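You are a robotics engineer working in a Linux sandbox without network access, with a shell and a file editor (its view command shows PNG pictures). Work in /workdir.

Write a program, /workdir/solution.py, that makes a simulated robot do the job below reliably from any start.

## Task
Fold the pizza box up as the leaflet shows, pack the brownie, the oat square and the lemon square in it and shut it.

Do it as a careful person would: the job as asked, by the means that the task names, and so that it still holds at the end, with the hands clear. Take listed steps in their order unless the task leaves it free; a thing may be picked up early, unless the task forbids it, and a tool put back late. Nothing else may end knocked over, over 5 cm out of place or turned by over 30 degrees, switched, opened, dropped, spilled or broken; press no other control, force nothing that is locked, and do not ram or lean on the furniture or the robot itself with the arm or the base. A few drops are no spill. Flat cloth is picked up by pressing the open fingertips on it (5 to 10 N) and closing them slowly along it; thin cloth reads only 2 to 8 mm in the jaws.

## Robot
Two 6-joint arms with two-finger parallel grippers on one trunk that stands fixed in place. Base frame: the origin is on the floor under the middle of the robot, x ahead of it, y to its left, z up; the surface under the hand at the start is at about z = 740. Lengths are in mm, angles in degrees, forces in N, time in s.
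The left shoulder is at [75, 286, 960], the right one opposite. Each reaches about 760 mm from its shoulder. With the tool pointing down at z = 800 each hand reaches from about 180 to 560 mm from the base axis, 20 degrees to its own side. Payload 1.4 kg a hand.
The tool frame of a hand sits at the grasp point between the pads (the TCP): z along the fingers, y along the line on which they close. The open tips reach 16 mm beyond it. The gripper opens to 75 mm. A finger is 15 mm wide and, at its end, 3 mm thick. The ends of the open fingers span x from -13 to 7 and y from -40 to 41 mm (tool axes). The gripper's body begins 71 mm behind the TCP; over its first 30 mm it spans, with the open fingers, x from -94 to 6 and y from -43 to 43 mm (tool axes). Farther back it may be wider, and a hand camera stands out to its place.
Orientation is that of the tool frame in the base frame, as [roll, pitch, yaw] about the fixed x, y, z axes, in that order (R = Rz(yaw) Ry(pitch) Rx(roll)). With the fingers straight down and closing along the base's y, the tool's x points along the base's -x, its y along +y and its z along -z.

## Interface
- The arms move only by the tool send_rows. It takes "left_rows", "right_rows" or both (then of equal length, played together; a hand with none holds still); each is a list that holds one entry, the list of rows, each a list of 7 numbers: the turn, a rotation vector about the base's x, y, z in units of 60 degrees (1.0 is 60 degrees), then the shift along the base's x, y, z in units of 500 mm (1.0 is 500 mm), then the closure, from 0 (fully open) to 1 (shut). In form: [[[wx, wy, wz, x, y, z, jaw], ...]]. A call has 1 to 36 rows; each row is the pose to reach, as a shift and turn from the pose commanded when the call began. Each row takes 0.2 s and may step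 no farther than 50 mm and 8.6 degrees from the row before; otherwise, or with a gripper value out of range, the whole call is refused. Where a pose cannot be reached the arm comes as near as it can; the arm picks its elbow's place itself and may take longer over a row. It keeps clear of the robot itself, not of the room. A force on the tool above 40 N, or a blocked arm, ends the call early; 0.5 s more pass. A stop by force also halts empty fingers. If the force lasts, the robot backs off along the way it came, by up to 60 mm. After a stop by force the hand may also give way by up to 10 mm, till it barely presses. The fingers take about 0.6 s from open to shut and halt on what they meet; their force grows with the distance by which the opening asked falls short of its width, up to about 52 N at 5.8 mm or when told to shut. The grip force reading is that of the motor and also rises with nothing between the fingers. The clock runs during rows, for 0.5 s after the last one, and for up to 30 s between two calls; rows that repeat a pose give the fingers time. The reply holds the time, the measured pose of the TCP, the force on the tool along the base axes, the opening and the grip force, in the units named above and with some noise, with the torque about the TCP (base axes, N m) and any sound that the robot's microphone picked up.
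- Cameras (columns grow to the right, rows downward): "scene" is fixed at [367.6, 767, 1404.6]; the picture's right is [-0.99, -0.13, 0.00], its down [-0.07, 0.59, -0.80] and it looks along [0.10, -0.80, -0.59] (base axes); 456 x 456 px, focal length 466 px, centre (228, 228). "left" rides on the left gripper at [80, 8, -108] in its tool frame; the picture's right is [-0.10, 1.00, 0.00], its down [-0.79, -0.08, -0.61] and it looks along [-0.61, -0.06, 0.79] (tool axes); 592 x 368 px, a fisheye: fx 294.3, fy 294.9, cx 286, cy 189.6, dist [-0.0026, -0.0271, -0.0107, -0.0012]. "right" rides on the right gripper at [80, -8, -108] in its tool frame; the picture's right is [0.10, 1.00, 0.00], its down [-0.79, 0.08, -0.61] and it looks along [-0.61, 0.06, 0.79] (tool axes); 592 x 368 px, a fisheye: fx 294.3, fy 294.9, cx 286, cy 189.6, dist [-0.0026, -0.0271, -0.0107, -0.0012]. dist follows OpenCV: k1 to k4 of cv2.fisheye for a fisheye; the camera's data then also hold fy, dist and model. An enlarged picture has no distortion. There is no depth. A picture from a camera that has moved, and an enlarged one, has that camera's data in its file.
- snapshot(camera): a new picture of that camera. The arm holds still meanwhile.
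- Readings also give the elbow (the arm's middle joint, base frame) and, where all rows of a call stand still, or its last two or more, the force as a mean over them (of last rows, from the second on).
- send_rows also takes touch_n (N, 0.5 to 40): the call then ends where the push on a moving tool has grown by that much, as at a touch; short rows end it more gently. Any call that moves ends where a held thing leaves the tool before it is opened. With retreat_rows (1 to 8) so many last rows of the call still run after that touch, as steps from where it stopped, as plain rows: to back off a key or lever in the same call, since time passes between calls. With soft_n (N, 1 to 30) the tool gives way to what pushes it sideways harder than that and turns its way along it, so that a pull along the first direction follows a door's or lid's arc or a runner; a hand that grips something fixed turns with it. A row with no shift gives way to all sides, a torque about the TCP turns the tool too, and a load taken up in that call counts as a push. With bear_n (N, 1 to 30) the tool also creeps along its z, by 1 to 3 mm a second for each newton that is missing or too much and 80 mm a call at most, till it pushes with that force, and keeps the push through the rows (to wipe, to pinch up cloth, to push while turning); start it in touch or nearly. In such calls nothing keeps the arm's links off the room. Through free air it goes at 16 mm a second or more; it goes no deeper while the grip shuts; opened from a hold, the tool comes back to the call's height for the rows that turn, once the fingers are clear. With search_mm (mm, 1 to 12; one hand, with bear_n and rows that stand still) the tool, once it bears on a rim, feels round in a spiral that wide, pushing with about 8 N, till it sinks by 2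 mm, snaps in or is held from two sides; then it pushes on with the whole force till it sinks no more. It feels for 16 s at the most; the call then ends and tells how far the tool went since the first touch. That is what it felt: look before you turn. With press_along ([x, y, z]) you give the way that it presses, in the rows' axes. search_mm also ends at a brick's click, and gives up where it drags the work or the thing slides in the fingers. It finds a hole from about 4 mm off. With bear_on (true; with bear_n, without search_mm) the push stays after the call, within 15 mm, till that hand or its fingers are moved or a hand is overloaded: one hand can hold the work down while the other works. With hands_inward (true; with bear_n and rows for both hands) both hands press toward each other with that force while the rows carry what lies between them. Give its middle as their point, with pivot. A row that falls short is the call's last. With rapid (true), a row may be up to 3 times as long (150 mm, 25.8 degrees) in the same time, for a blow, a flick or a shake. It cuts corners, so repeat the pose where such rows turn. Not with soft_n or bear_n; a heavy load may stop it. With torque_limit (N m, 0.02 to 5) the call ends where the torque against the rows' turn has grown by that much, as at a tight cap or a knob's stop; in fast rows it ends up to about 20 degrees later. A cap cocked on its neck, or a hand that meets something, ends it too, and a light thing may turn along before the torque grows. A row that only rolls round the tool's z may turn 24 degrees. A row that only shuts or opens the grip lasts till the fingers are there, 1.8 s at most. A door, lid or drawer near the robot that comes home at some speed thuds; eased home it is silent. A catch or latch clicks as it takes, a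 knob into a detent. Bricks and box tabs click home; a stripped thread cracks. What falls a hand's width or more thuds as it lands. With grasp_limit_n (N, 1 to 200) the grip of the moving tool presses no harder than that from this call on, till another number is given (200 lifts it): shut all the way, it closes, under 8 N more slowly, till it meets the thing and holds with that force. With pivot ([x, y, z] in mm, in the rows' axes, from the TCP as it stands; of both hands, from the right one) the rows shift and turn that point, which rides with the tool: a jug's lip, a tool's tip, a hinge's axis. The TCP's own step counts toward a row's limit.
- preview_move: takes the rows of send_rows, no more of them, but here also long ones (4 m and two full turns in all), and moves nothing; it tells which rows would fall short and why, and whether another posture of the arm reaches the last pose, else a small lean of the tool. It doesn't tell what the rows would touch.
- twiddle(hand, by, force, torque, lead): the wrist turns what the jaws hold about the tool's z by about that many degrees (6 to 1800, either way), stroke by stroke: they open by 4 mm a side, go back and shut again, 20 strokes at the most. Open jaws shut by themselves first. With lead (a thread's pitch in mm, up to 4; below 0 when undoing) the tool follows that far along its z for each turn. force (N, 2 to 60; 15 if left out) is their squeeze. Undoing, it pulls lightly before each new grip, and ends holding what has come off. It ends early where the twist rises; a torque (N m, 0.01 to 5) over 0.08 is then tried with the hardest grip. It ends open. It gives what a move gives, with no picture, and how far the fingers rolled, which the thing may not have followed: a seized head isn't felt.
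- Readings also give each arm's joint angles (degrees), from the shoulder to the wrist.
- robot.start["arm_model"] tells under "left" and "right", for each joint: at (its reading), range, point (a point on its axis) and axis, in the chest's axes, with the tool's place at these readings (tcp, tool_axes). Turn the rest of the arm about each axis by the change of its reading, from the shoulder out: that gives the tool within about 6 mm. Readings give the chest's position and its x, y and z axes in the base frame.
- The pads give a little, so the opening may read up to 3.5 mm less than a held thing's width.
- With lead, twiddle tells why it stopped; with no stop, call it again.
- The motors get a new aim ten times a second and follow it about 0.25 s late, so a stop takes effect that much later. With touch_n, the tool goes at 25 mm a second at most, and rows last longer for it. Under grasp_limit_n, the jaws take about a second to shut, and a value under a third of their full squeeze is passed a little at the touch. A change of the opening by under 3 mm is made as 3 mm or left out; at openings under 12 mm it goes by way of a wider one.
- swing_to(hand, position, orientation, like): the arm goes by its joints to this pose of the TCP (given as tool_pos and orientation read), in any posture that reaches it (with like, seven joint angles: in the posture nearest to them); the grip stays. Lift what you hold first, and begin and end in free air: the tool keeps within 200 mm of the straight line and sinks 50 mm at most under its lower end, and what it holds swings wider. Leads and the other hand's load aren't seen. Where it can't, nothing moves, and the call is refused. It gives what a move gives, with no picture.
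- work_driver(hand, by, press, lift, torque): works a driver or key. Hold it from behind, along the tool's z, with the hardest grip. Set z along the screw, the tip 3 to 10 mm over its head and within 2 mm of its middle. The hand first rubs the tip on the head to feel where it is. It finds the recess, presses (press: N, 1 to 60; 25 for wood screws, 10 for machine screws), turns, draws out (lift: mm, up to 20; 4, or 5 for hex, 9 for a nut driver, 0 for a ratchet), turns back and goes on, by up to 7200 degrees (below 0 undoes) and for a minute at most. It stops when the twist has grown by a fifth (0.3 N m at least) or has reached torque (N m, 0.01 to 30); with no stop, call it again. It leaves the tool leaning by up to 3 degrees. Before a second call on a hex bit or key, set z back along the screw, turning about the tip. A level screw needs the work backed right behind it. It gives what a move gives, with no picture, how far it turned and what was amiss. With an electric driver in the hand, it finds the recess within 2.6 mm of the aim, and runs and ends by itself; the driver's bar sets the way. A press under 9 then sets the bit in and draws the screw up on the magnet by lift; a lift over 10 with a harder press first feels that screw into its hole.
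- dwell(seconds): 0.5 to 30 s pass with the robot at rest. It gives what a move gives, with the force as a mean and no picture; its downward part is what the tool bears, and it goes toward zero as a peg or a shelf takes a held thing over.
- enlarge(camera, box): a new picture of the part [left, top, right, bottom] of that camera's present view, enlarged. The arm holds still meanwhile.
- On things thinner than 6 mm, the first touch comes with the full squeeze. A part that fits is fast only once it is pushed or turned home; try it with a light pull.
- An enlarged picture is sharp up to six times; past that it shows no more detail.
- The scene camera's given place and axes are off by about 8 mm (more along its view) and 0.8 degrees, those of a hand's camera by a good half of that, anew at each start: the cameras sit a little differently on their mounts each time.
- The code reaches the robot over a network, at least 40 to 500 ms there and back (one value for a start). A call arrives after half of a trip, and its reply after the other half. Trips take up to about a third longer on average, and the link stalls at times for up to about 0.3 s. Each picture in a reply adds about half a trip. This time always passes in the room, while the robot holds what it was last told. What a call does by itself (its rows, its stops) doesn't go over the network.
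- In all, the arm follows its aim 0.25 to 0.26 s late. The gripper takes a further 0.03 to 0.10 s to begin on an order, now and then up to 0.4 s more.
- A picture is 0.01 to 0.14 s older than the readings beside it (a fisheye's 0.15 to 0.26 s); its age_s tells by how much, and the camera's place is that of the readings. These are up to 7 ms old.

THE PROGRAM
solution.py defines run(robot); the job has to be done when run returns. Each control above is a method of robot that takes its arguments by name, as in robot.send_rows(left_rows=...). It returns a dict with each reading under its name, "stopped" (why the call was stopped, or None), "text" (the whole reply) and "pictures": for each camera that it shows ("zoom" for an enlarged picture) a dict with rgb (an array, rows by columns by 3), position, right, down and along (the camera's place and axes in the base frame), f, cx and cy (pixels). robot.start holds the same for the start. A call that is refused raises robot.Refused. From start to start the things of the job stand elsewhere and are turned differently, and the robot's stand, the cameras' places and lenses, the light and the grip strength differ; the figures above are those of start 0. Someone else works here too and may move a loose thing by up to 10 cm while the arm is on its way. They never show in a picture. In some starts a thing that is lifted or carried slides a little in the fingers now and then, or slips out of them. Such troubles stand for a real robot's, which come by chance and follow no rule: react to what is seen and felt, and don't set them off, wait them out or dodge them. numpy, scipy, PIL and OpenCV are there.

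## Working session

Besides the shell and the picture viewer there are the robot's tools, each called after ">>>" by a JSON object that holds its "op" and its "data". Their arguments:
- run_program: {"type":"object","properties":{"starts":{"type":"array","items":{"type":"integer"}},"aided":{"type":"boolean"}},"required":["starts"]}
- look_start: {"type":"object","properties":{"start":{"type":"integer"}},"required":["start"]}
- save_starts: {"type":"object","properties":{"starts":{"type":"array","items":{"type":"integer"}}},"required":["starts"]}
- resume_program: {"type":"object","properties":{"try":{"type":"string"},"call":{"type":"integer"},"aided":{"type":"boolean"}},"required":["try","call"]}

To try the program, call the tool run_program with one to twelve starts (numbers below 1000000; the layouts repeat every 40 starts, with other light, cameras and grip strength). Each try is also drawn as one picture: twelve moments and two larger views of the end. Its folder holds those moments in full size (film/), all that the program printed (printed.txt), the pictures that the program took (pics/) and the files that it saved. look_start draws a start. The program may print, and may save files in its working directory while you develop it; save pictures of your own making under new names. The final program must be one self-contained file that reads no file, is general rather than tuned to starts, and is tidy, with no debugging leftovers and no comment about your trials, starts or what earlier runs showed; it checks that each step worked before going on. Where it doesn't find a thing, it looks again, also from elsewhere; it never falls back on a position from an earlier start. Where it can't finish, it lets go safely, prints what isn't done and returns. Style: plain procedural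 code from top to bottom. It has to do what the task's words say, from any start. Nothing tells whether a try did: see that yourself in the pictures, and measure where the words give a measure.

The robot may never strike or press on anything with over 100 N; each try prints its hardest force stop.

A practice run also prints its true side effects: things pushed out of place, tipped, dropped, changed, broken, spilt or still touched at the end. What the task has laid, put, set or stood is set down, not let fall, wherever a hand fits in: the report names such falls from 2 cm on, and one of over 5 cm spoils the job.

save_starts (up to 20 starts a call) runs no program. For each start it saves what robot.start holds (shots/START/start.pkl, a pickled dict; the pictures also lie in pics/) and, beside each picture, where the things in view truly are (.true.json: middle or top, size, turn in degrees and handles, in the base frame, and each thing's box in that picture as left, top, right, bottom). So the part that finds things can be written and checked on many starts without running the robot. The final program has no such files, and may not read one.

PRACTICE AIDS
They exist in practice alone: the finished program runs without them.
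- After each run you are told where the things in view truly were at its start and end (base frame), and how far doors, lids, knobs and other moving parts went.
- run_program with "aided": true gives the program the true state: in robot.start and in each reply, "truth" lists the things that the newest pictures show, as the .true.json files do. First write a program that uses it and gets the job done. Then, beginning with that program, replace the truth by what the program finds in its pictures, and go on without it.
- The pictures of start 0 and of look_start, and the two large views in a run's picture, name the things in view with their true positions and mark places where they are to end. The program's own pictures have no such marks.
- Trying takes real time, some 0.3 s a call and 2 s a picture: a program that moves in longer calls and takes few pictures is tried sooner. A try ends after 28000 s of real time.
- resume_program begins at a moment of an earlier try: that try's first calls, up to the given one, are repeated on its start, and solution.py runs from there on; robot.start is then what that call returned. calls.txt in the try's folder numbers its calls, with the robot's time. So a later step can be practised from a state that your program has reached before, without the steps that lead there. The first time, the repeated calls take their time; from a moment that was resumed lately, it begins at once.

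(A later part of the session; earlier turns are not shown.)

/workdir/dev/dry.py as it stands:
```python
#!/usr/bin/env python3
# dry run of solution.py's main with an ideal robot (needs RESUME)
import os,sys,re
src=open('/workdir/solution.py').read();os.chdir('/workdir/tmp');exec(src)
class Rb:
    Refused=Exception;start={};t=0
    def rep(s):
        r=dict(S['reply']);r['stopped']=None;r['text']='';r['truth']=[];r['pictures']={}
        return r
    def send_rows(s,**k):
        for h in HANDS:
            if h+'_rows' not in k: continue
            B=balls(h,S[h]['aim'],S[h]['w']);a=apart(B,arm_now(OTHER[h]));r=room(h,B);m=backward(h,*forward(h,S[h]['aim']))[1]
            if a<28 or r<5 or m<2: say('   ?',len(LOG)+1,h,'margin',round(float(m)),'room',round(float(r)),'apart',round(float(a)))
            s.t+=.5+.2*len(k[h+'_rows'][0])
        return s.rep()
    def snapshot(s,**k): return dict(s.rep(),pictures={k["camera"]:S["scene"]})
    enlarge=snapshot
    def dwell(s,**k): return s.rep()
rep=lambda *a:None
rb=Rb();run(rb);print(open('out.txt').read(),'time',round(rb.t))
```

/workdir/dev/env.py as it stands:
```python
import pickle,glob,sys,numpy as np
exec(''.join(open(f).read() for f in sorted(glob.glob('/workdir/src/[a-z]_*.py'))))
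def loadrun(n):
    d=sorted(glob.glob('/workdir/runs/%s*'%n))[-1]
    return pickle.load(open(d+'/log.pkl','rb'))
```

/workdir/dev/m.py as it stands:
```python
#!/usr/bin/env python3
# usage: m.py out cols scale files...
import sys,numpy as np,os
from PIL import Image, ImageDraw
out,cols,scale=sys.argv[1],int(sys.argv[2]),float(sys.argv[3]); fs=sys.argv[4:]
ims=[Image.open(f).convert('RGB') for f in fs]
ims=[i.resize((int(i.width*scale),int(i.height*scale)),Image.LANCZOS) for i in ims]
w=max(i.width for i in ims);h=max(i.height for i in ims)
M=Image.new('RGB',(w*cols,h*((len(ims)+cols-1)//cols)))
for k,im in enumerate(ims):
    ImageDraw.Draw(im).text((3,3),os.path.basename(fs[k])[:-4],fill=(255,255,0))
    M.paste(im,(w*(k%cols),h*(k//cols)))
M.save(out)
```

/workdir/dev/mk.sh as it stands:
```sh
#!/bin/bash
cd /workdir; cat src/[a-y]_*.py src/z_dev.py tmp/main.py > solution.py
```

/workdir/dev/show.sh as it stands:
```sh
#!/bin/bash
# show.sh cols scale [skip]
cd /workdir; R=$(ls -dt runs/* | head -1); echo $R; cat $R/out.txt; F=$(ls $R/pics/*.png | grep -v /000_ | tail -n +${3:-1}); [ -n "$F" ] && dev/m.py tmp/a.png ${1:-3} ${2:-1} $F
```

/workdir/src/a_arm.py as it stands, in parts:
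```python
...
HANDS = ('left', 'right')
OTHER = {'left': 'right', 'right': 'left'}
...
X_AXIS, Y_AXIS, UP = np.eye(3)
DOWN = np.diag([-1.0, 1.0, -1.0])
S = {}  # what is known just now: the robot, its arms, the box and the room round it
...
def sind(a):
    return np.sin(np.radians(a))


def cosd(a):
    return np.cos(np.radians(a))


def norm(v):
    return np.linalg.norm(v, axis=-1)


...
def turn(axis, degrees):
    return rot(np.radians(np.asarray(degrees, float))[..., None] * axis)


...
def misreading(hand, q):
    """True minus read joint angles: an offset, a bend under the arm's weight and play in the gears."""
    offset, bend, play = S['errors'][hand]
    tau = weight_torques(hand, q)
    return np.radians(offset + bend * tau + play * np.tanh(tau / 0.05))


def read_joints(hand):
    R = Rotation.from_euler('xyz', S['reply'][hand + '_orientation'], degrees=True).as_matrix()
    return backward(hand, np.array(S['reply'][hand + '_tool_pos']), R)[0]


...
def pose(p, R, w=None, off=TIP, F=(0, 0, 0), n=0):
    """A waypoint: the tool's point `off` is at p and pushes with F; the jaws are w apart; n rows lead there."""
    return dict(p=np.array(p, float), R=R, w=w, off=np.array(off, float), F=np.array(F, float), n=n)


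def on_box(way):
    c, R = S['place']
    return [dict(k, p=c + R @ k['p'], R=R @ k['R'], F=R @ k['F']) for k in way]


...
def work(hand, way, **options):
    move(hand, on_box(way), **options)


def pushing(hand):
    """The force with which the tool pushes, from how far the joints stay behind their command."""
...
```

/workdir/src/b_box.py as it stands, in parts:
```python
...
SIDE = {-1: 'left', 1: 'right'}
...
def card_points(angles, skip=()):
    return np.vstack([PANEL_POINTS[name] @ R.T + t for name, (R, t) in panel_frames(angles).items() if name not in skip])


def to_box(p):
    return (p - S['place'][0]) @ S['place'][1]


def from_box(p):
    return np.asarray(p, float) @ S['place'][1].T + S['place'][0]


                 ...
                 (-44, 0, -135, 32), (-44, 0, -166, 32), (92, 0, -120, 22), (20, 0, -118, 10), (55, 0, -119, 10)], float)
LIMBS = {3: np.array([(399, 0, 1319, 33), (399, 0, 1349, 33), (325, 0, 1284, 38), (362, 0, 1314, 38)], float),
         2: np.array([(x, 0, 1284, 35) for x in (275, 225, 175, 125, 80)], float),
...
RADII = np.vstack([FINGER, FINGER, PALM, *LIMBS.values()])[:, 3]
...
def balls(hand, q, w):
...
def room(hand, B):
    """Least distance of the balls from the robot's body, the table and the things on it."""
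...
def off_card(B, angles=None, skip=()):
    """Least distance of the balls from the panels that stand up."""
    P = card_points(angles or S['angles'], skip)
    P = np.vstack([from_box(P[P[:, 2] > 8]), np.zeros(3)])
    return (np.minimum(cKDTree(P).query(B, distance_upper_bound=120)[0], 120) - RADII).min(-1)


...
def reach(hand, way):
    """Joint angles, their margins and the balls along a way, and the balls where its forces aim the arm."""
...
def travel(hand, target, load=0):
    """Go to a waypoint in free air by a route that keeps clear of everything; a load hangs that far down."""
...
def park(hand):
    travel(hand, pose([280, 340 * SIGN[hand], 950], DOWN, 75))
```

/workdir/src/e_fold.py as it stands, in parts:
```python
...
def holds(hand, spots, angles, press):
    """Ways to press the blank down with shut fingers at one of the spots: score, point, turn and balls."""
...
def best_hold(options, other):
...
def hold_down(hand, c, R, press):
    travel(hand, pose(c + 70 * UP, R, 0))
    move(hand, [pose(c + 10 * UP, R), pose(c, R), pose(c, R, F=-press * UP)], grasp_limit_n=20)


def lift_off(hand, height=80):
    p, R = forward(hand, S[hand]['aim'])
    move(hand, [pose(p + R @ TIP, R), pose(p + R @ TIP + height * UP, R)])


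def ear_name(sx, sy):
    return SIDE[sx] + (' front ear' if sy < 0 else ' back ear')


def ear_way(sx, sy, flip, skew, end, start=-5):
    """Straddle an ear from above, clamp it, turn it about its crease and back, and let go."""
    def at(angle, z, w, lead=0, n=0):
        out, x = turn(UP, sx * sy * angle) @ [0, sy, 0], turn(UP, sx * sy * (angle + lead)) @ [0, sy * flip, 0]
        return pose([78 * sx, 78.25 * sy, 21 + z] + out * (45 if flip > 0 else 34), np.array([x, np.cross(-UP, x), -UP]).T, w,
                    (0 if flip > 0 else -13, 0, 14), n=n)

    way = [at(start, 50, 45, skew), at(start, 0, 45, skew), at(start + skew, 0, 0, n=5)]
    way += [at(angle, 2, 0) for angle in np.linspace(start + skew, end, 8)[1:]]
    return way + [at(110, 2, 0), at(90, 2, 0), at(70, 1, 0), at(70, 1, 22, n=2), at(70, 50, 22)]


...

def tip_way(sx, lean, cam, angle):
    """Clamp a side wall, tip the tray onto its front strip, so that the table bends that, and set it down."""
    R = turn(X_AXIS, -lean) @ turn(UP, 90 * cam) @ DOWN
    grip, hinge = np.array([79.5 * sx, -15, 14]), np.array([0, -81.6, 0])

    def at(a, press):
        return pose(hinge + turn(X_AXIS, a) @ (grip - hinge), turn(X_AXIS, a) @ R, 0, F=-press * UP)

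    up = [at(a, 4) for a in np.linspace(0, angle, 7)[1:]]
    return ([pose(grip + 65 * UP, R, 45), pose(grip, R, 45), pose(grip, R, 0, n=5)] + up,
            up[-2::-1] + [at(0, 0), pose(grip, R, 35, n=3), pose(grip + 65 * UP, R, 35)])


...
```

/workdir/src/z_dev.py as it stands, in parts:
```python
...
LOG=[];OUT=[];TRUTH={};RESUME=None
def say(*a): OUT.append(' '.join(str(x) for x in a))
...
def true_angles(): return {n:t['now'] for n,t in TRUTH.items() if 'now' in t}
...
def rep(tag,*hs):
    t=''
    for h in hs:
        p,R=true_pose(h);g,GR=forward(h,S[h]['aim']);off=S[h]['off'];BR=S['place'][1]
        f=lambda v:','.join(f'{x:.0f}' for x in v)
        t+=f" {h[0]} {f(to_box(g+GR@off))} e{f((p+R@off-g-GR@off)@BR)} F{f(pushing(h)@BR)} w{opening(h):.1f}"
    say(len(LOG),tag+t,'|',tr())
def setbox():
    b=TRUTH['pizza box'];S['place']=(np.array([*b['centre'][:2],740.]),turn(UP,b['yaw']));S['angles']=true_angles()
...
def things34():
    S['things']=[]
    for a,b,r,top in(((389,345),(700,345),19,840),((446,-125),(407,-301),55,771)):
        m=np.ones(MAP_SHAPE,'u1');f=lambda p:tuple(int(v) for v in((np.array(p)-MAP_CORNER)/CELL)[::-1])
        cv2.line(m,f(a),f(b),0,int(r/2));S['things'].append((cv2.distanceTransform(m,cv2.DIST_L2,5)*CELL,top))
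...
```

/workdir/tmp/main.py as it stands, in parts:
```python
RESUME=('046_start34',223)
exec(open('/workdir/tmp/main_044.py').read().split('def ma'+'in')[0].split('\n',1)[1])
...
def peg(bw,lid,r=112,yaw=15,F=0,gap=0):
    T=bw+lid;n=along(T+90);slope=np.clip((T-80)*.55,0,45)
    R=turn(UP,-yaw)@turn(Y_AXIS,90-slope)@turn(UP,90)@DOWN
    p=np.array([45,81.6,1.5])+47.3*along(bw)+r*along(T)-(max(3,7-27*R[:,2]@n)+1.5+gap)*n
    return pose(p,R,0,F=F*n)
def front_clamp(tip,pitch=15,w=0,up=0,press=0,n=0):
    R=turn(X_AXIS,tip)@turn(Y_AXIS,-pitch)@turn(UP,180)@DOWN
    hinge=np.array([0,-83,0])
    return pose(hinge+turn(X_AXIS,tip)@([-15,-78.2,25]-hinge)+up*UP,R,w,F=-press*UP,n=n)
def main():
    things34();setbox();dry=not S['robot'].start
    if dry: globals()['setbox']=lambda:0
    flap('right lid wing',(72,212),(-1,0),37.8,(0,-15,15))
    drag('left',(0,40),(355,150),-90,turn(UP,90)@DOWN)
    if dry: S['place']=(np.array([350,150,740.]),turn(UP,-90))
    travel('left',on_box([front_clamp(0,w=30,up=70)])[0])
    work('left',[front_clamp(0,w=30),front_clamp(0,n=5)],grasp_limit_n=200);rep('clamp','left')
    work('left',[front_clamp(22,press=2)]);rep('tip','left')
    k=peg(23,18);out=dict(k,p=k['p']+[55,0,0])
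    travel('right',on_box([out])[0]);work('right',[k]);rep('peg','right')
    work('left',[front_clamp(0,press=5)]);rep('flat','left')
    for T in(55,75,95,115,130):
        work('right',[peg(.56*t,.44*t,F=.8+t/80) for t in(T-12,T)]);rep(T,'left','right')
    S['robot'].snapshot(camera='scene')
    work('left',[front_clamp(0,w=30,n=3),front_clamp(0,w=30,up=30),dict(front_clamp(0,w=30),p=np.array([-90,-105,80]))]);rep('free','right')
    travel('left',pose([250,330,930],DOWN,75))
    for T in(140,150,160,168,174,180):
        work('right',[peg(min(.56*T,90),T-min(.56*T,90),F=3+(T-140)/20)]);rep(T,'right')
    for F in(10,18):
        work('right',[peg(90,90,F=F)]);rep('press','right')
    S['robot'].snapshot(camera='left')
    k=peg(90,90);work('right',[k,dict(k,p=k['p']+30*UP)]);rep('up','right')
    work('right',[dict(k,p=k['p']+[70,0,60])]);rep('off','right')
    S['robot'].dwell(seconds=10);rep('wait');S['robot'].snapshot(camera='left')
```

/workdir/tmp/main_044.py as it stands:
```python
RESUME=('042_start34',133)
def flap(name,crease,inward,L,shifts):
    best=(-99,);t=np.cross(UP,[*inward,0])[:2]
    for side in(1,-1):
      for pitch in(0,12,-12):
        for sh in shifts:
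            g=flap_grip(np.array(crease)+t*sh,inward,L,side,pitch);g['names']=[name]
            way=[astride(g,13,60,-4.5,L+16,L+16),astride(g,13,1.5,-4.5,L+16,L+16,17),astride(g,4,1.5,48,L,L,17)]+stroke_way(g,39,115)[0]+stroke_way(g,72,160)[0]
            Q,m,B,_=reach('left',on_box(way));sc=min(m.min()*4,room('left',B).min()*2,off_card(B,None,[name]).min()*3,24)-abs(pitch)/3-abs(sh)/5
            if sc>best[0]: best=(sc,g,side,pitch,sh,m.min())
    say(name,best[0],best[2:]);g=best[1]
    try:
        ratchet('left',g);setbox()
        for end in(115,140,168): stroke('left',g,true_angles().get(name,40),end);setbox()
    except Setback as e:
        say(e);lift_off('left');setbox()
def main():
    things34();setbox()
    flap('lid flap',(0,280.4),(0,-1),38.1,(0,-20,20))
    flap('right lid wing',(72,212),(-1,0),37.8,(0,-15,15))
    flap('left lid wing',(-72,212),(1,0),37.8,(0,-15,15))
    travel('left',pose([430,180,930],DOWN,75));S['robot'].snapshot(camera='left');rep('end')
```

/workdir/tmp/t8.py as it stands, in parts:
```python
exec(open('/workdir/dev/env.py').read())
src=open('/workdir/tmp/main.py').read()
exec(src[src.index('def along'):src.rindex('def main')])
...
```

View /workdir/runs/047_start34/film.png

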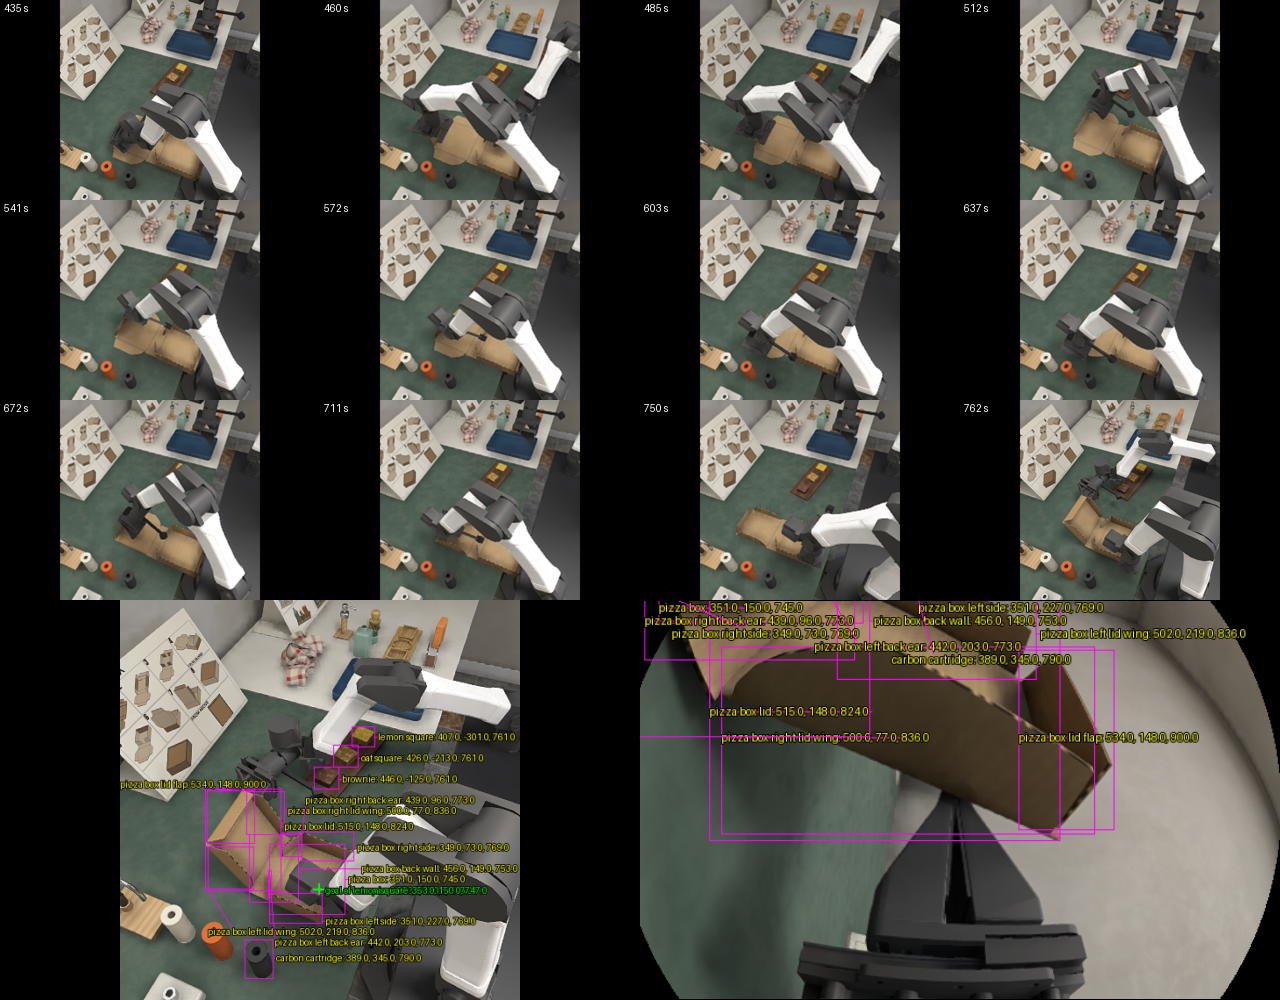

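```bash
cd /workdir
python3 - <<'E'
import re
s=open('/workdir/src/e_fold.py').read()
a=s.index('def ear_way');b=s.index('def tip_way')
new='''def ear_way(sx, sy, pitch, start, end=166, r=43, z=22):
    """Sweep an ear round with the inner finger and pinch it against its side wall; and the way back."""
    R, depth = turn(X_AXIS, pitch) @ DOWN, 43 - z
    edge = 7 + depth * np.tan(np.radians(max(pitch, 0))) if sy > 0 else 6 + (depth - 2) * np.tan(np.radians(41 - pitch))
    wall = 76.5 + 30 * cosd(S['angles'][SIDE[sx] + ' side'])

    def at(e, up=0, n=0):
        inner = wall - r * sind(e) + 1.5 * cosd(e) + 5 * np.clip(3 * cosd(e), 0, 1)
        w = max(wall + 1.5 + np.interp(e, [125, 150], [7, 0]) - inner, 13)
        push = np.interp(e, [start, start + 20, 125, 150], [0, 2, 3, 0]) * np.array([-sx * cosd(e), -sy * sind(e), 0])
        return pose([sx * (inner + w / 2), sy * (78.25 + r * cosd(e) + 1.5 * sind(e) + edge), z + up], R, w, F=push, n=n)

    sweep = [at(start - 14, 45), at(start - 14)] + [at(e) for e in np.arange(end, start - 14, -8)[::-1]]
    return sweep, [dict(k, F=np.zeros(3)) for k in [at(e) for e in (150, 135, 120, 105, 90, 72)] + [at(72, 45)]]


def fold_ear(sx, sy):
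    best, spots = (-np.inf,), [(x, y) for x in (-45, 0, 45) for y in (-112, -45, 0, 45, 112)]
    spots = [s for s in spots if np.hypot(s[0] - 60 * sx, s[1] - 78 * sy) > 90 and (s[1] > -100 or S['angles']['front wall'] < 5)]
    for hand in HANDS:
        options = holds(OTHER[hand], spots, S['angles'], 15)
        for pitch in (0, 12, 24):
            ways = ear_way(sx, sy, pitch, S['angles'][ear_name(sx, sy)])
            Q, margin, B, _ = reach(hand, on_box(ways[0]))
            own = min(margin.min() * 4, room(hand, B).min() * 2, 36) - pitch / 10
            if own > max(best[0], 0):
                score, c, R = best_hold(options, B[::2])
                if min(score, own) > best[0]:
                    best = (min(score, own), hand, ways, c, R, pitch)
    total, hand, ways, c, R, kind = best
    say('ear',sx,sy,hand,round(total),kind,'hold',to_box(c),R[:,2])
    hold_down(OTHER[hand], c, R, 15)
    travel(hand, on_box(ways[0])[0])
    work(hand, ways[0][1:-5], grasp_limit_n=200)
    rep('swept', hand)
    work(hand, ways[0][-5:], wait=1)
    rep('pinched', hand)
    work(hand, ways[1])
    rep('off', hand)
    park(hand)
    lift_off(OTHER[hand])
    park(OTHER[hand])


'''
open('/workdir/src/e_fold.py','w').write(s[:a]+new+s[b:])
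s=open('/workdir/src/z_dev.py').read().replace("say(len(LOG),tag+t,","say(len(LOG),str(tag)+t,")
open('/workdir/src/z_dev.py','w').write(s)
s=open('/workdir/tmp/main.py').read()
s=s.replace("RESUME=('046_start34',223)","RESUME=('047_start34',244)")
a=s.index("    flap('right lid");b=s.index("    travel('left',on_box([front_clamp(0,w=30,up=70)])")
s=s[:a]+"    park('left');fold_ear(1,1);setbox();fold_ear(-1,1);setbox()\n"+s[b:]
open('/workdir/tmp/main.py','w').write(s)
E
dev/mk.sh; python3 dev/dry.py
```

```text
ear 1 1 left 13 0 hold [0. 0. 3.] [ 0.4  0.2 -0.9]
   ? 251 left margin 43 room 57 apart 27
ear -1 1 left 22 0 hold [ 45. 112.   3.] [ 0.4  0.7 -0.6]
 time 86
```

>>> {"op": "resume_program", "data": {"try": "047_start34", "call": 244, "aided": true}}

```text
start 34: the program ran to its end; ended at 834 s after 39 calls; force stops 0; side effects: bake box on the floor; picture: runs/048_start34/film.png
truly, at the start (base frame, mm): pizza box middle [347.0, 99.0, 741.0], turned -90.0 degrees; brownie middle [446.0, -125.0, 761.0], turned 171.0 degrees; pizza box inside top [348.0, 99.0, 743.0], turned -90.0 degrees; oat square middle [426.0, -213.0, 761.0], turned 161.0 degrees; lemon square middle [407.0, -301.0, 761.0], turned 170.0 degrees; pizza box right front ear middle [239.0, -1.0, 741.0], turned to -0.0 degrees (shut 90.0, open 0.0); pizza box front wall middle [241.0, 99.0, 741.0], turned to -0.0 degrees (shut 90.0, open 0.0); pizza box wall top middle [215.0, 99.0, 741.0], turned to -0.0 degrees (shut 90.0, open 0.0); pizza box right side middle [347.0, -2.0, 741.0], turned to 0.0 degrees (shut 90.0, open 0.0); pizza box inner wall middle [188.0, 99.0, 741.0], turned to -0.0 degrees (shut 90.0, open 0.0); pizza box left front ear middle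 [239.0, 199.0, 741.0], turned to -0.0 degrees (shut 90.0, open 0.0); pizza box left side middle [347.0, 199.0, 741.0], turned to 0.0 degrees (shut 90.0, open 0.0); pizza box right back ear middle [451.0, -1.0, 741.0], turned to 0.0 degrees (shut 90.0, open 0.0); pizza box back wall middle [452.0, 99.0, 741.0], turned to -0.0 degrees (shut 90.0, open 0.0); serving board middle [426.0, -213.0, 746.0], turned 167.0 degrees; pizza box left back ear middle [451.0, 199.0, 741.0], turned to 0.0 degrees (shut 90.0, open 0.0)
truly, at the end (base frame, mm): pizza box middle [339.0, 150.0, 1.0], turned -21.0 degrees; brownie middle [446.0, -125.0, 761.0], turned 171.0 degrees; pizza box inside top [340.0, 152.0, 3.0], turned -21.0 degrees; oat square middle [426.0, -213.0, 761.0], turned 161.0 degrees; lemon square middle [407.0, -301.0, 761.0], turned 170.0 degrees; carbon cartridge middle [389.0, 345.0, 790.0], turned -90.0 degrees; seal ring middle [349.0, 493.0, 762.0], turned -90.0 degrees; mineral cartridge middle [474.0, 345.0, 790.0], turned -90.0 degrees; serving board middle [426.0, -213.0, 746.0], turned 167.0 degrees; seal ring middle [349.0, 585.0, 762.0], turned -90.0 degrees; seal board middle [349.0, 585.0, 750.0], turned -90.0 degrees; sediment cartridge middle [559.0, 345.0, 790.0], turned -90.0 degrees; filter base middle [510.0, 585.0, 774.0], turned -90.0 degrees; seal ring middle [349.0, 677.0, 762.0], turned -90.0 degrees; gooseneck spout middle [651.0, 345.0, 841.0], turned -90.0 degrees
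truly, parts that move: pizza box right front ear turns from 90 (shut) to 0 (open) degrees: -0 at the start, -0 to -0 on the way, -0 at the end; pizza box front wall turns from 90 (shut) to 0 (open) degrees: -0 at the start, -0 to 90.5 on the way, 90.5 at the end; pizza box wall top turns from 90 (shut) to 0 (open) degrees: -0 at the start, -0 to 87.8 on the way, 85.3 at the end; pizza box right side turns from 90 (shut) to 0 (open) degrees: 0 at the start, 0 to 89.3 on the way, 89 at the end; pizza box inner wall turns from 90 (shut) to 0 (open) degrees: -0 at the start, -0 to 94.9 on the way, 92.9 at the end; pizza box left front ear turns from 90 (shut) to 0 (open) degrees: -0 at the start, -0 to -0 on the way, -0 at the end; pizza box left side turns from 90 (shut) to 0 (open) degrees: 0 at the start, 0 to 89.1 on the way, 89.1 at the end; pizza box right back ear turns from 90 (shut) to 0 (open) degrees: 0 at the start, 0 to 96.4 on the way, 73.7 at the end
```

```bash
cd /workdir; dev/show.sh
```

```text
runs/048_start34
ear 1 1 left 13 0 hold [0. 0. 3.] [ 0.4  0.2 -0.9]
249 swept l 63,61,22 e16,38,5 F1,-7,3 w45.5 | 341,146,-95 fw89 iw92 lbe60 lfe90 llw93 ls89 lf92 rbe96 rfe90 rlw91 rs89 wt87
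250 pinched l 72,44,22 e5,37,5 F1,-6,3 w12.9 | 340,146,-95 
251 off l 63,100,67 e-1,-0,-1 F1,-0,2 w44.4 | 339,146,-97 rbe74
ear -1 1 left 22 24 hold [ 45. 112.   3.] [ 0.4  0.7 -0.6]
258 swept l -63,71,22 e-0,-2,-1 F-1,-3,2 w42.9 | 336,143,-94 lbe172
259 pinched l -72,53,22 e8,6,3 F-2,2,-5 w12.9 | 336,144,-94 
260 off l -63,109,67 e0,2,1 F0,-0,1 w44.4 | 336,145,-95 lbe99
265 clamp l -15,-78,25 e1,-3,-2 F1,-0,-1 w8.9 | 333,145,-94 iw94
266 tip l -15,-88,25 e-0,-4,-1 F1,2,-4 w8.9 | 326,146,-94 t20 bw-2 wt86
268 peg r 45,218,84 e-1,0,1 F-1,0,-1 w0.0 | 325,146,-94 t20 
269 flat l -15,-78,25 e-1,5,-2 F-3,-1,1 w8.9 | 344,145,-94 t2 bw12 l32
270 55 l -15,-78,25 e-1,2,-2 F-2,-1,-1 w8.9 r 45,198,109 e3,-3,-12 F-2,-0,2 w0.0 | 340,145,-94 t2 l46
271 75 l -15,-78,25 e-1,2,-2 F-1,-1,-1 w8.9 r 45,160,137 e2,-5,-12 F-2,-1,1 w0.0 | 340,145,-94 t2 l70
272 95 l -15,-78,25 e-1,1,-2 F-1,-1,-1 w8.9 r 45,115,152 e2,-5,-9 F-2,-1,-0 w0.0 | 338,145,-94 t1 l91
273 115 l -15,-78,25 e-3,-14,-3 F1,2,-5 w8.9 r 45,64,150 e14,23,-13 F-6,-5,-2 w0.0 | 320,142,-98 
274 130 l -15,-78,25 e-3,-21,-2 F2,3,-6 w9.2 r 45,28,136 e18,48,-2 F-9,-6,-5 w0.0 | 312,142,-100 bw15 rbe76 wt88
276 free r 45,28,136 e4,-8,-7 F-1,-1,-1 w0.0 | 170,282,-131 t35 bw3 llw90 l40 rbe74 wt85
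!! 277 heard: thud
278 140 r 45,8,123 e10,-19,-23 F-1,-0,-1 w0.0 | 339,150,-21 
279 150 r 45,-8,108 e13,-19,-23 F-2,0,-2 w0.0 | 339,150,-21 
280 160 r 45,-22,91 e17,-16,-27 F-2,-0,-3 w0.0 | 339,150,-21 
281 168 r 45,-27,76 e22,-17,-32 F-2,0,-3 w0.0 | 339,150,-21 
282 174 r 45,-29,65 e25,-15,-33 F-2,0,-2 w0.0 | 339,150,-21 
!! 283 right hand out of reach, approached as far as the arm can: row 1 (row 1: the arm would meet the robot's body; short by 5.0 mm and 0.0 degrees)
d(hand, np.vstack([aims] + [aims[-1]] * wait), list(W) + [W[-1]] * wait, **options)
    ~~~~^^^^^^^^^^^^^^^^^^^^^^^^^^^^^^^^^^^^^^^^^^^^^^^^^^^^^^^^^^^^^^^^^^^^^^^^^^^^^^^^^^
  File "solution.py", line 181, in send
    raise Setback(reply['stopped'] or 'the %s arm fell short' % hand)
<run_path>.Setback: the right arm fell short
```

```bash
cd /workdir && sed -i 's/R, depth = turn(X_AXIS, pitch) @ DOWN, 43 - z/R, depth = turn(X_AXIS, pitch) @ turn(UP, 90) @ DOWN, 43 - z/' src/e_fold.py && python3 - <<'E'
s=open('/workdir/tmp/main.py').read()
s=s.replace("rep(T,'left','right')\n","rep(T,'left','right')\n        if not dry and T>90 and true_angles()['back wall']<30: return\n")
open('/workdir/tmp/main.py','w').write(s)
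E
dev/mk.sh; python3 dev/dry.py
```

```text
ear 1 1 right 23 24 hold [-45. 112.   3.] [-0.  -0.5 -0.9]
ear -1 1 left 32 24 hold [ 45. 112.   3.] [ 0.   0.5 -0.9]
 time 79
```

>>> {"op": "resume_program", "data": {"try": "047_start34", "call": 244, "aided": true}}

```text
start 34: the program ran to its end; ended at 829 s after 41 calls; force stops 0; side effects: bake box on the floor; picture: runs/049_start34/film.png
truly, at the start (base frame, mm): pizza box middle [347.0, 99.0, 741.0], turned -90.0 degrees; brownie middle [446.0, -125.0, 761.0], turned 171.0 degrees; pizza box inside top [348.0, 99.0, 743.0], turned -90.0 degrees; oat square middle [426.0, -213.0, 761.0], turned 161.0 degrees; lemon square middle [407.0, -301.0, 761.0], turned 170.0 degrees; pizza box right front ear middle [239.0, -1.0, 741.0], turned to -0.0 degrees (shut 90.0, open 0.0); pizza box front wall middle [241.0, 99.0, 741.0], turned to -0.0 degrees (shut 90.0, open 0.0); pizza box wall top middle [215.0, 99.0, 741.0], turned to -0.0 degrees (shut 90.0, open 0.0); pizza box right side middle [347.0, -2.0, 741.0], turned to 0.0 degrees (shut 90.0, open 0.0); pizza box inner wall middle [188.0, 99.0, 741.0], turned to -0.0 degrees (shut 90.0, open 0.0); pizza box left front ear middle [239.0, 199.0, 741.0], turned to -0.0 degrees (shut 90.0, open 0.0); pizza box left side middle [347.0, 199.0, 741.0], turned to 0.0 degrees (shut 90.0, open 0.0); pizza box right back ear middle [451.0, -1.0, 741.0], turned to 0.0 degrees (shut 90.0, open 0.0); pizza box back wall middle [452.0, 99.0, 741.0], turned to -0.0 degrees (shut 90.0, open 0.0); serving board middle [426.0, -213.0, 746.0], turned 167.0 degrees; pizza box left back ear middle [451.0, 199.0, 741.0], turned to 0.0 degrees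 (shut 90.0, open 0.0)
truly, at the end (base frame, mm): pizza box middle [189.0, 392.0, 78.0], turned 110.0 degrees; brownie middle [446.0, -125.0, 761.0], turned 171.0 degrees; pizza box inside top [190.0, 395.0, 78.0], turned 110.0 degrees; oat square middle [426.0, -213.0, 761.0], turned 161.0 degrees; lemon square middle [407.0, -301.0, 761.0], turned 170.0 degrees; carbon cartridge middle [389.0, 345.0, 790.0], turned -90.0 degrees; seal ring middle [349.0, 493.0, 762.0], turned -90.0 degrees; mineral cartridge middle [474.0, 345.0, 790.0], turned -90.0 degrees; serving board middle [426.0, -213.0, 746.0], turned 167.0 degrees; seal ring middle [349.0, 585.0, 762.0], turned -90.0 degrees; seal board middle [349.0, 585.0, 750.0], turned -90.0 degrees; sediment cartridge middle [559.0, 345.0, 790.0], turned -90.0 degrees; filter base middle [510.0, 585.0, 774.0], turned -90.0 degrees; seal ring middle [349.0, 677.0, 762.0], turned -90.0 degrees; gooseneck spout middle [651.0, 345.0, 841.0], turned -90.0 degrees
truly, parts that move: pizza box right front ear turns from 90 (shut) to 0 (open) degrees: -0 at the start, -0 to 89.9 on the way, 89.7 at the end; pizza box front wall turns from 90 (shut) to 0 (open) degrees: -0 at the start, -0 to 90.5 on the way, 89.4 at the end; pizza box wall top turns from 90 (shut) to 0 (open) degrees: -0 at the start, -0 to 87.3 on the way, 85.2 at the end; pizza box right side turns from 90 (shut) to 0 (open) degrees: 0 at the start, 0 to 90.6 on the way, 90.5 at the end; pizza box inner wall turns from 90 (shut) to 0 (open) degrees: -0 at the start, -0 to 94.5 on the way, 93.9 at the end; pizza box left front ear turns from 90 (shut) to 0 (open) degrees: -0 at the start, -0 to -0 on the way, -0 at the end; pizza box left side turns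 from 90 (shut) to 0 (open) degrees: 0 at the start, 0 to 91.3 on the way, 91.2 at the end; pizza box right back ear turns from 90 (shut) to 0 (open) degrees: 0 at the start, 0 to 166.9 on the way, 87.7 at the end
```

```bash
cd /workdir; dev/show.sh
```

```text
runs/049_start34
ear 1 1 right 23 24 hold [-45. 112.   3.] [-0.  -0.5 -0.9]
249 swept r 63,71,22 e15,-14,-10 F0,-1,3 w44.0 | 345,149,-91 fw89 iw92 lbe60 lfe90 llw93 ls89 lf92 rbe151 rfe90 rlw91 rs89 wt87
250 pinched r 72,53,22 e2,2,-3 F-0,-1,1 w12.9 | 345,149,-91 rbe167
251 off r 63,109,67 e2,-0,-8 F0,-1,3 w44.0 | 345,149,-91 rbe88
ear -1 1 left 35 12 hold [ 45. 112.   3.] [ 0.2  0.4 -0.9]
258 swept l -63,66,22 e-9,-18,-5 F-0,-0,1 w44.0 | 345,149,-91 lbe144
259 pinched l -72,48,22 e-2,2,-0 F0,-0,1 w13.3 | 345,148,-91 lbe165 ls91
260 off l -63,104,67 e-1,1,1 F0,-0,2 w44.0 | 345,148,-91 lbe87
265 clamp l -15,-78,25 e-0,-4,-3 F1,0,-1 w8.9 | 341,148,-90 iw94
266 tip l -15,-88,25 e-1,-4,-2 F-1,-0,1 w8.9 | 334,149,-91 t20 bw-2
268 peg r 45,218,84 e-1,-0,2 F-1,0,-0 w0.0 | 334,149,-91 t20 
269 flat l -15,-78,25 e-2,2,-3 F-2,-1,1 w8.9 | 349,148,-90 t2 bw29 l11
270 55 l -15,-78,25 e-2,-0,-3 F-1,-1,-1 w8.9 r 45,198,109 e3,-1,-9 F-2,-0,1 w0.0 | 345,148,-90 t1 
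271 75 l -15,-78,25 e-2,-1,-3 F-2,-1,-0 w8.9 r 45,160,137 e2,-4,-8 F-2,-0,1 w0.0 | 345,149,-90 t1 bw58
272 95 l -15,-78,25 e-2,-1,-3 F-1,-1,-1 w8.9 r 45,115,152 e2,-8,-9 F-2,-0,-0 w0.0 | 345,149,-90 t1 bw79 l10
273 115 l -15,-78,25 e-3,-3,-3 F-1,-0,-2 w8.9 r 45,64,150 e6,2,-11 F-3,-2,-2 w0.0 | 342,147,-92 t1 bw90 l13 rbe90
!! 274 the left forearm leant on something, up to 5 N
274 130 l -15,-78,25 e-3,-8,-3 F-0,1,-3 w8.9 r 45,28,136 e13,31,-1 F-5,-5,-3 w0.0 | 336,144,-94 
!! 276 the left forearm leant on something, up to 5 N
276 free r 45,28,136 e3,-7,-9 F-0,-1,-1 w0.0 | 220,233,-133 bw48 llw85 l5 lf90 rbe88 wt85
278 140 r 45,8,123 e9,-19,-23 F-1,-0,-2 w0.0 | 214,238,-136 
279 150 r 45,-8,108 e13,-19,-24 F-2,0,-1 w0.0 | 209,244,-138 t1 
280 160 r 45,-22,91 e14,-16,-25 F-2,-0,-3 w0.0 | 201,267,-142 bw42
281 168 r 45,-27,76 e20,-17,-30 F-3,0,-3 w0.0 | 198,284,-145 bw36 l3
282 174 r 45,-29,65 e21,-16,-32 F-1,0,-1 w0.0 | 197,293,-147 bw32
283 180 r 45,-30,53 e22,-15,-33 F-2,1,-2 w0.0 | 195,301,-147 t2 
284 press r 45,-30,53 e40,-24,-53 F-1,-0,-3 w0.0 | 148,277,-94 t53 bw35
!! 285 right hand out of reach, approached as far as the arm can: row 1 (row 1: the arm would meet the robot's body; short by 9.0 mm and 2.0 degrees) heard: thud
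d(hand, np.vstack([aims] + [aims[-1]] * wait), list(W) + [W[-1]] * wait, **options)
    ~~~~^^^^^^^^^^^^^^^^^^^^^^^^^^^^^^^^^^^^^^^^^^^^^^^^^^^^^^^^^^^^^^^^^^^^^^^^^^^^^^^^^^
  File "solution.py", line 181, in send
    raise Setback(reply['stopped'] or 'the %s arm fell short' % hand)
<run_path>.Setback: the right arm fell short
```

```bash
cd /workdir && ls runs/049_start34/pics runs/049_start34/film; cat > tmp/t9.py <<'E'
exec(open('/workdir/dev/env.py').read())
L=loadrun('049');st=L[272][2];S.update(st);S['reply']=L[272][1]
for n in(272,273):
  st=L[n][2];S.update(st);S['reply']=L[n][1]
  for t in L[n][1]['truth']: TRUTH[t['name'].replace('pizza box ','')]=t
  setbox();print(S['angles'])
  for h in HANDS:
    q=read_joints(h);B=balls(h,q+misreading(h,q),9);P=from_box(card_points(S['angles']));d=cKDTree(P).query(B)[0]-RADII
    print(h,np.degrees(q),d.round());print(to_box(B[-13:]))
E
python3 tmp/t9.py; dev/m.py tmp/a.png 2 1.5 runs/049_start34/pics/*275_scene.png runs/049_start34/film/10*.png
```

```text
runs/049_start34/film:
00_744s.png
01_744s.png
02_784s.png
03_784s.png
04_784s.png
05_784s.png
06_817s.png
07_817s.png
08_817s.png
09_817s.png
10_829s.png
11_829s.png

runs/049_start34/pics:
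343_scene.json
343_scene.png
{'wall top': 86.7, 'inner wall': 94.0, 'front wall': 90.3, 'right lid wing': 91.3, 'lid': 12.6, 'right front ear': 89.8, 'lid flap': 92.0, 'left side': 91.3, 'right back ear': 90.1, 'right side': 90.5, 'back wall': 90.5}
left [ 12.4  13.6 149.3  15.2  74.9 101.4] [ -1.  -6.   8.  11.  30.  -1.  -7.   7.  10.  29.  37.  34.  36.  32.  47.  70.  69.  67.  84.  81.  36.  12.  89.  45. 134. 179. 226. 274. 317. 330. 287. 259.]
[[   3.   -77.9  164.3]
 [ -98.3  -43.3  186.9]
 [ -92.9  -13.8  188.1]
 [-105.2  -80.6  259.4]
 [ -99.5  -49.7  223.6]
 [-107.8  -94.8  307.3]
 [-110.4 -109.   355.1]
 [-113.  -123.2  403. ]
 [-115.6 -137.4  450.9]
 [-117.9 -150.2  494. ]
 [-128.3 -206.7  476.7]
 [-131.6 -224.9  399.9]
 [-135.  -243.1  323.1]]
right [ 33.7  36.9 115.8 -37.6  53.4  75.5] [  6.   3.  15.  52.  84.   1.   1.  20.  53.  83.  38.  73.  49.  77.  70.  95. 121.  80.  83.  81. 119. 124. 158. 132. 189. 224. 263. 305. 345. 360. 367. 381.]
[[ 155.2  -14.5  186.1]
 [ 214.7   82.5  233.8]
 [ 207.1   93.5  260.7]
 [ 261.3   15.3  235.3]
 [ 234.8   53.5  245.8]
 [ 273.8   -2.7  280.2]
 [ 286.3  -20.8  325.1]
 [ 298.8  -38.8  370.1]
 [ 311.3  -56.8  415. ]
 [ 322.6  -73.1  455.4]
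 [ 353.3 -117.4  429.1]
 [ 380.8 -157.   366.5]
 [ 408.3 -196.6  304. ]]
{'wall top': 86.7, 'inner wall': 94.0, 'front wall': 90.2, 'right lid wing': 91.3, 'lid': 12.9, 'right front ear': 89.7, 'lid flap': 92.0, 'left side': 91.3, 'right back ear': 90.1, 'right side': 90.5, 'back wall': 90.6}
left [ 12.4  13.5 149.3  16.   74.8  99.6] [ -2.  -7.   8.  11.  30.  -0.  -6.   7.  10.  30.  36.  34.  36.  32.  47.  69.  67.  64.  81.  78.  35.  13.  87.  44. 132. 178. 225. 273. 316. 328. 284. 256.]
[[   2.2  -76.5  164.2]
 [-100.4  -41.9  186.4]
 [ -96.   -12.3  187.2]
 [-105.8  -78.6  259.4]
 [-101.2  -47.9  223.3]
 [-107.9  -92.8  307.3]
 [-110.  -107.1  355.2]
 [-112.1 -121.4  403. ]
 [-114.2 -135.7  450.9]
 [-116.1 -148.5  494. ]
 [-124.5 -205.4  476.7]
 [-127.1 -223.6  399.9]
 [-129.8 -241.9  323.1]]
right [ 36.3  30.7 119.  -29.5  63.4  72.1] [  5.   1.  10.  48.  80.   2.  -0.  18.  52.  82.  30.  67.  47.  75.  63.  86. 112.  77.  77.  76. 111. 117. 158. 129. 196. 236. 279. 324. 365. 378. 376. 383.]
[[ 144.5  -21.7  193.2]
 [ 202.1   72.7  251.3]
 [ 192.2   84.9  276.9]
 [ 253.7    9.8  260.2]
 [ 223.8   46.3  266.4]
 [ 269.1   -8.9  303.9]
 [ 284.5  -27.7  347.6]
 [ 299.8  -46.4  391.4]
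 [ 315.2  -65.2  435.1]
 [ 329.   -82.   474.5]
 [ 362.3 -122.6  445.4]
 [ 388.4 -154.4  377.9]
 [ 414.5 -186.2  310.5]]Traceback (most recent call last):
  File "/workdir/dev/m.py", line 6, in <module>
    ims=[Image.open(f).convert('RGB') for f in fs]
         ~~~~~~~~~~^^^
    fp = builtins.open(filename, "rb")
FileNotFoundError: [Errno 2] No such file or directory: 'runs/049_start34/pics/*275_scene.png'
```

```bash
cd /workdir && dev/m.py tmp/a.png 1 2 runs/049_start34/pics/343_scene.png
```

```text
(no output)
```

View /workdir/tmp/a.png

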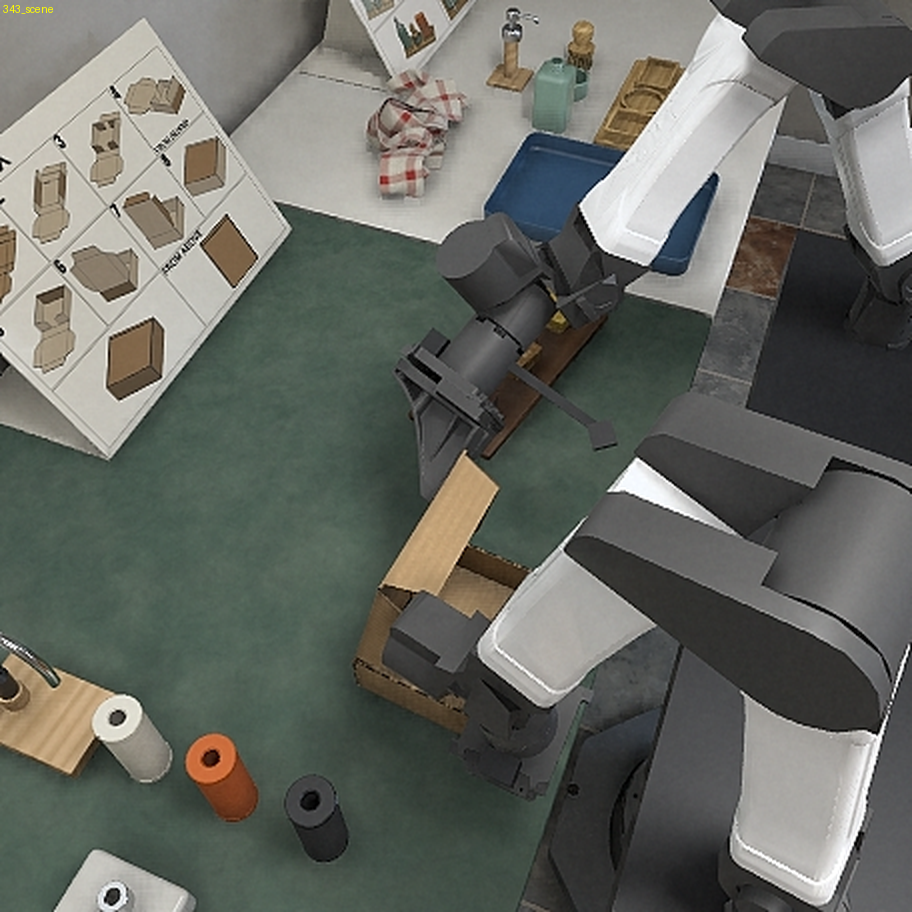

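```bash
cd /workdir
sed -i 's/(399, 0, 1319, 33), (399, 0, 1349, 33)/(399, 0, 1319, 40), (399, 0, 1349, 44)/' src/b_box.py
cat > tmp/main.py <<'E'
RESUME=('049_start34',263)
def along(a): return np.array([0,cosd(a),sind(a)])
def peg(bw,lid,r=112,yaw=15,F=0,gap=0,down=0):
    T=bw+lid;n=along(T+90);slope=np.clip((T-80)*.55,0,45)
    R=turn(UP,-yaw)@turn(Y_AXIS,90-slope)@turn(UP,90)@DOWN
    p=np.array([45,81.6,1.5])+47.3*along(bw)+r*along(T)-(max(3,7-27*R[:,2]@n)+1.5+gap)*n
    return pose(p,R,0,F=F*n-down*UP)
def front_clamp(tip,pitch=27,w=0,up=0,press=0,n=0,back=0):
    R=turn(X_AXIS,tip)@turn(Y_AXIS,-pitch)@turn(UP,180)@DOWN
    hinge=np.array([0,-83,0])
    return pose(hinge+turn(X_AXIS,tip)@([-14,-78.2-back,32]-hinge)+up*UP,R,w,F=-press*UP,n=n)
def main():
    things34();setbox();dry=not S['robot'].start
    Q,m,B,_=reach('left',on_box([front_clamp(0)]))
    say([round(off_card(B[:,10:],dict(S['angles'],**{'back wall':b,'lid':l}))[0]) for b,l in((70,30),(90,15),(80,40),(90,35),(80,55))])
    travel('left',on_box([front_clamp(0,w=30,up=70)])[0])
    work('left',[front_clamp(0,w=30),front_clamp(0,n=5)],grasp_limit_n=200);rep('clamp','left')
    work('left',[front_clamp(22,press=2)]);rep('tip','left')
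    k=peg(23,18);out=dict(k,p=k['p']+[55,0,0])
    travel('right',on_box([out])[0]);work('right',[k]);rep('peg','right')
    work('left',[front_clamp(0,press=5)]);rep('flat','left')
    for T in(70,95,112,125):
        work('right',[peg(.6*t,.4*t,F=.5+t/100) for t in(T-12,T)]);rep(T,'left','right')
        if not dry and (T>90 and true_angles()['back wall']<30 or norm(pushing('right'))>6): return
    work('left',[front_clamp(0,w=30,n=4),front_clamp(0,w=30,back=8,n=4),front_clamp(0,w=30,back=8,up=25,n=4)]);rep('free','right')
    work('left',[dict(front_clamp(0,w=30),p=np.array([-90,-105,90]))])
    if not dry and abs(TRUTH['pizza box']['centre'][0]-340)>40: return
    travel('left',pose([250,330,930],DOWN,75))
    for T in(140,150,160,168,174,180):
        work('right',[peg(min(.6*T,90),T-min(.6*T,90),F=2+(T-140)/20)]);rep(T,'right')
    for F in(8,14):
        work('right',[peg(90,90,F=F)]);rep('press','right')
    S['robot'].snapshot(camera='scene')
    k=peg(90,90);work('right',[k,dict(k,p=k['p']+15*UP)]);rep('up','right')
    work('right',[dict(k,p=k['p']+[0,0,50])]);rep('off','right')
    S['robot'].dwell(seconds=10);rep('wait');S['robot'].snapshot(camera='scene')
E
dev/mk.sh; python3 dev/dry.py; grep -n "" runs/049_start34/calls.txt | sed -n '258,266p' | cut -c1-150
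```

```text
Traceback (most recent call last):
  File "<string>", line 699, in run
  File "<string>", line 720, in main
  File "<string>", line 347, in off_card
ValueError: operands could not be broadcast together with shapes (1,22) (32,) 

 time 0
258:258 784.2 s send_rows
259:259 786.0 s send_rows
260:260 788.3 s send_rows
261:261 790.4 s send_rows
262:262 792.9 s send_rows
263:263 796.5 s send_rows
264:264 799.7 s send_rows
265:265 802.5 s send_rows
266:266 803.9 s send_rows
```

```bash
cd /workdir && python3 - <<'E'
s=open('/workdir/tmp/main.py').read()
s=s.replace("say([round(off_card(B[:,10:],","B[:,:10,2]=0\n    say([round(off_card(B,")
open('/workdir/tmp/main.py','w').write(s)
E
dev/mk.sh; python3 dev/dry.py
```

```text
[31, 23, 21, 16, 5]
 time 34
```

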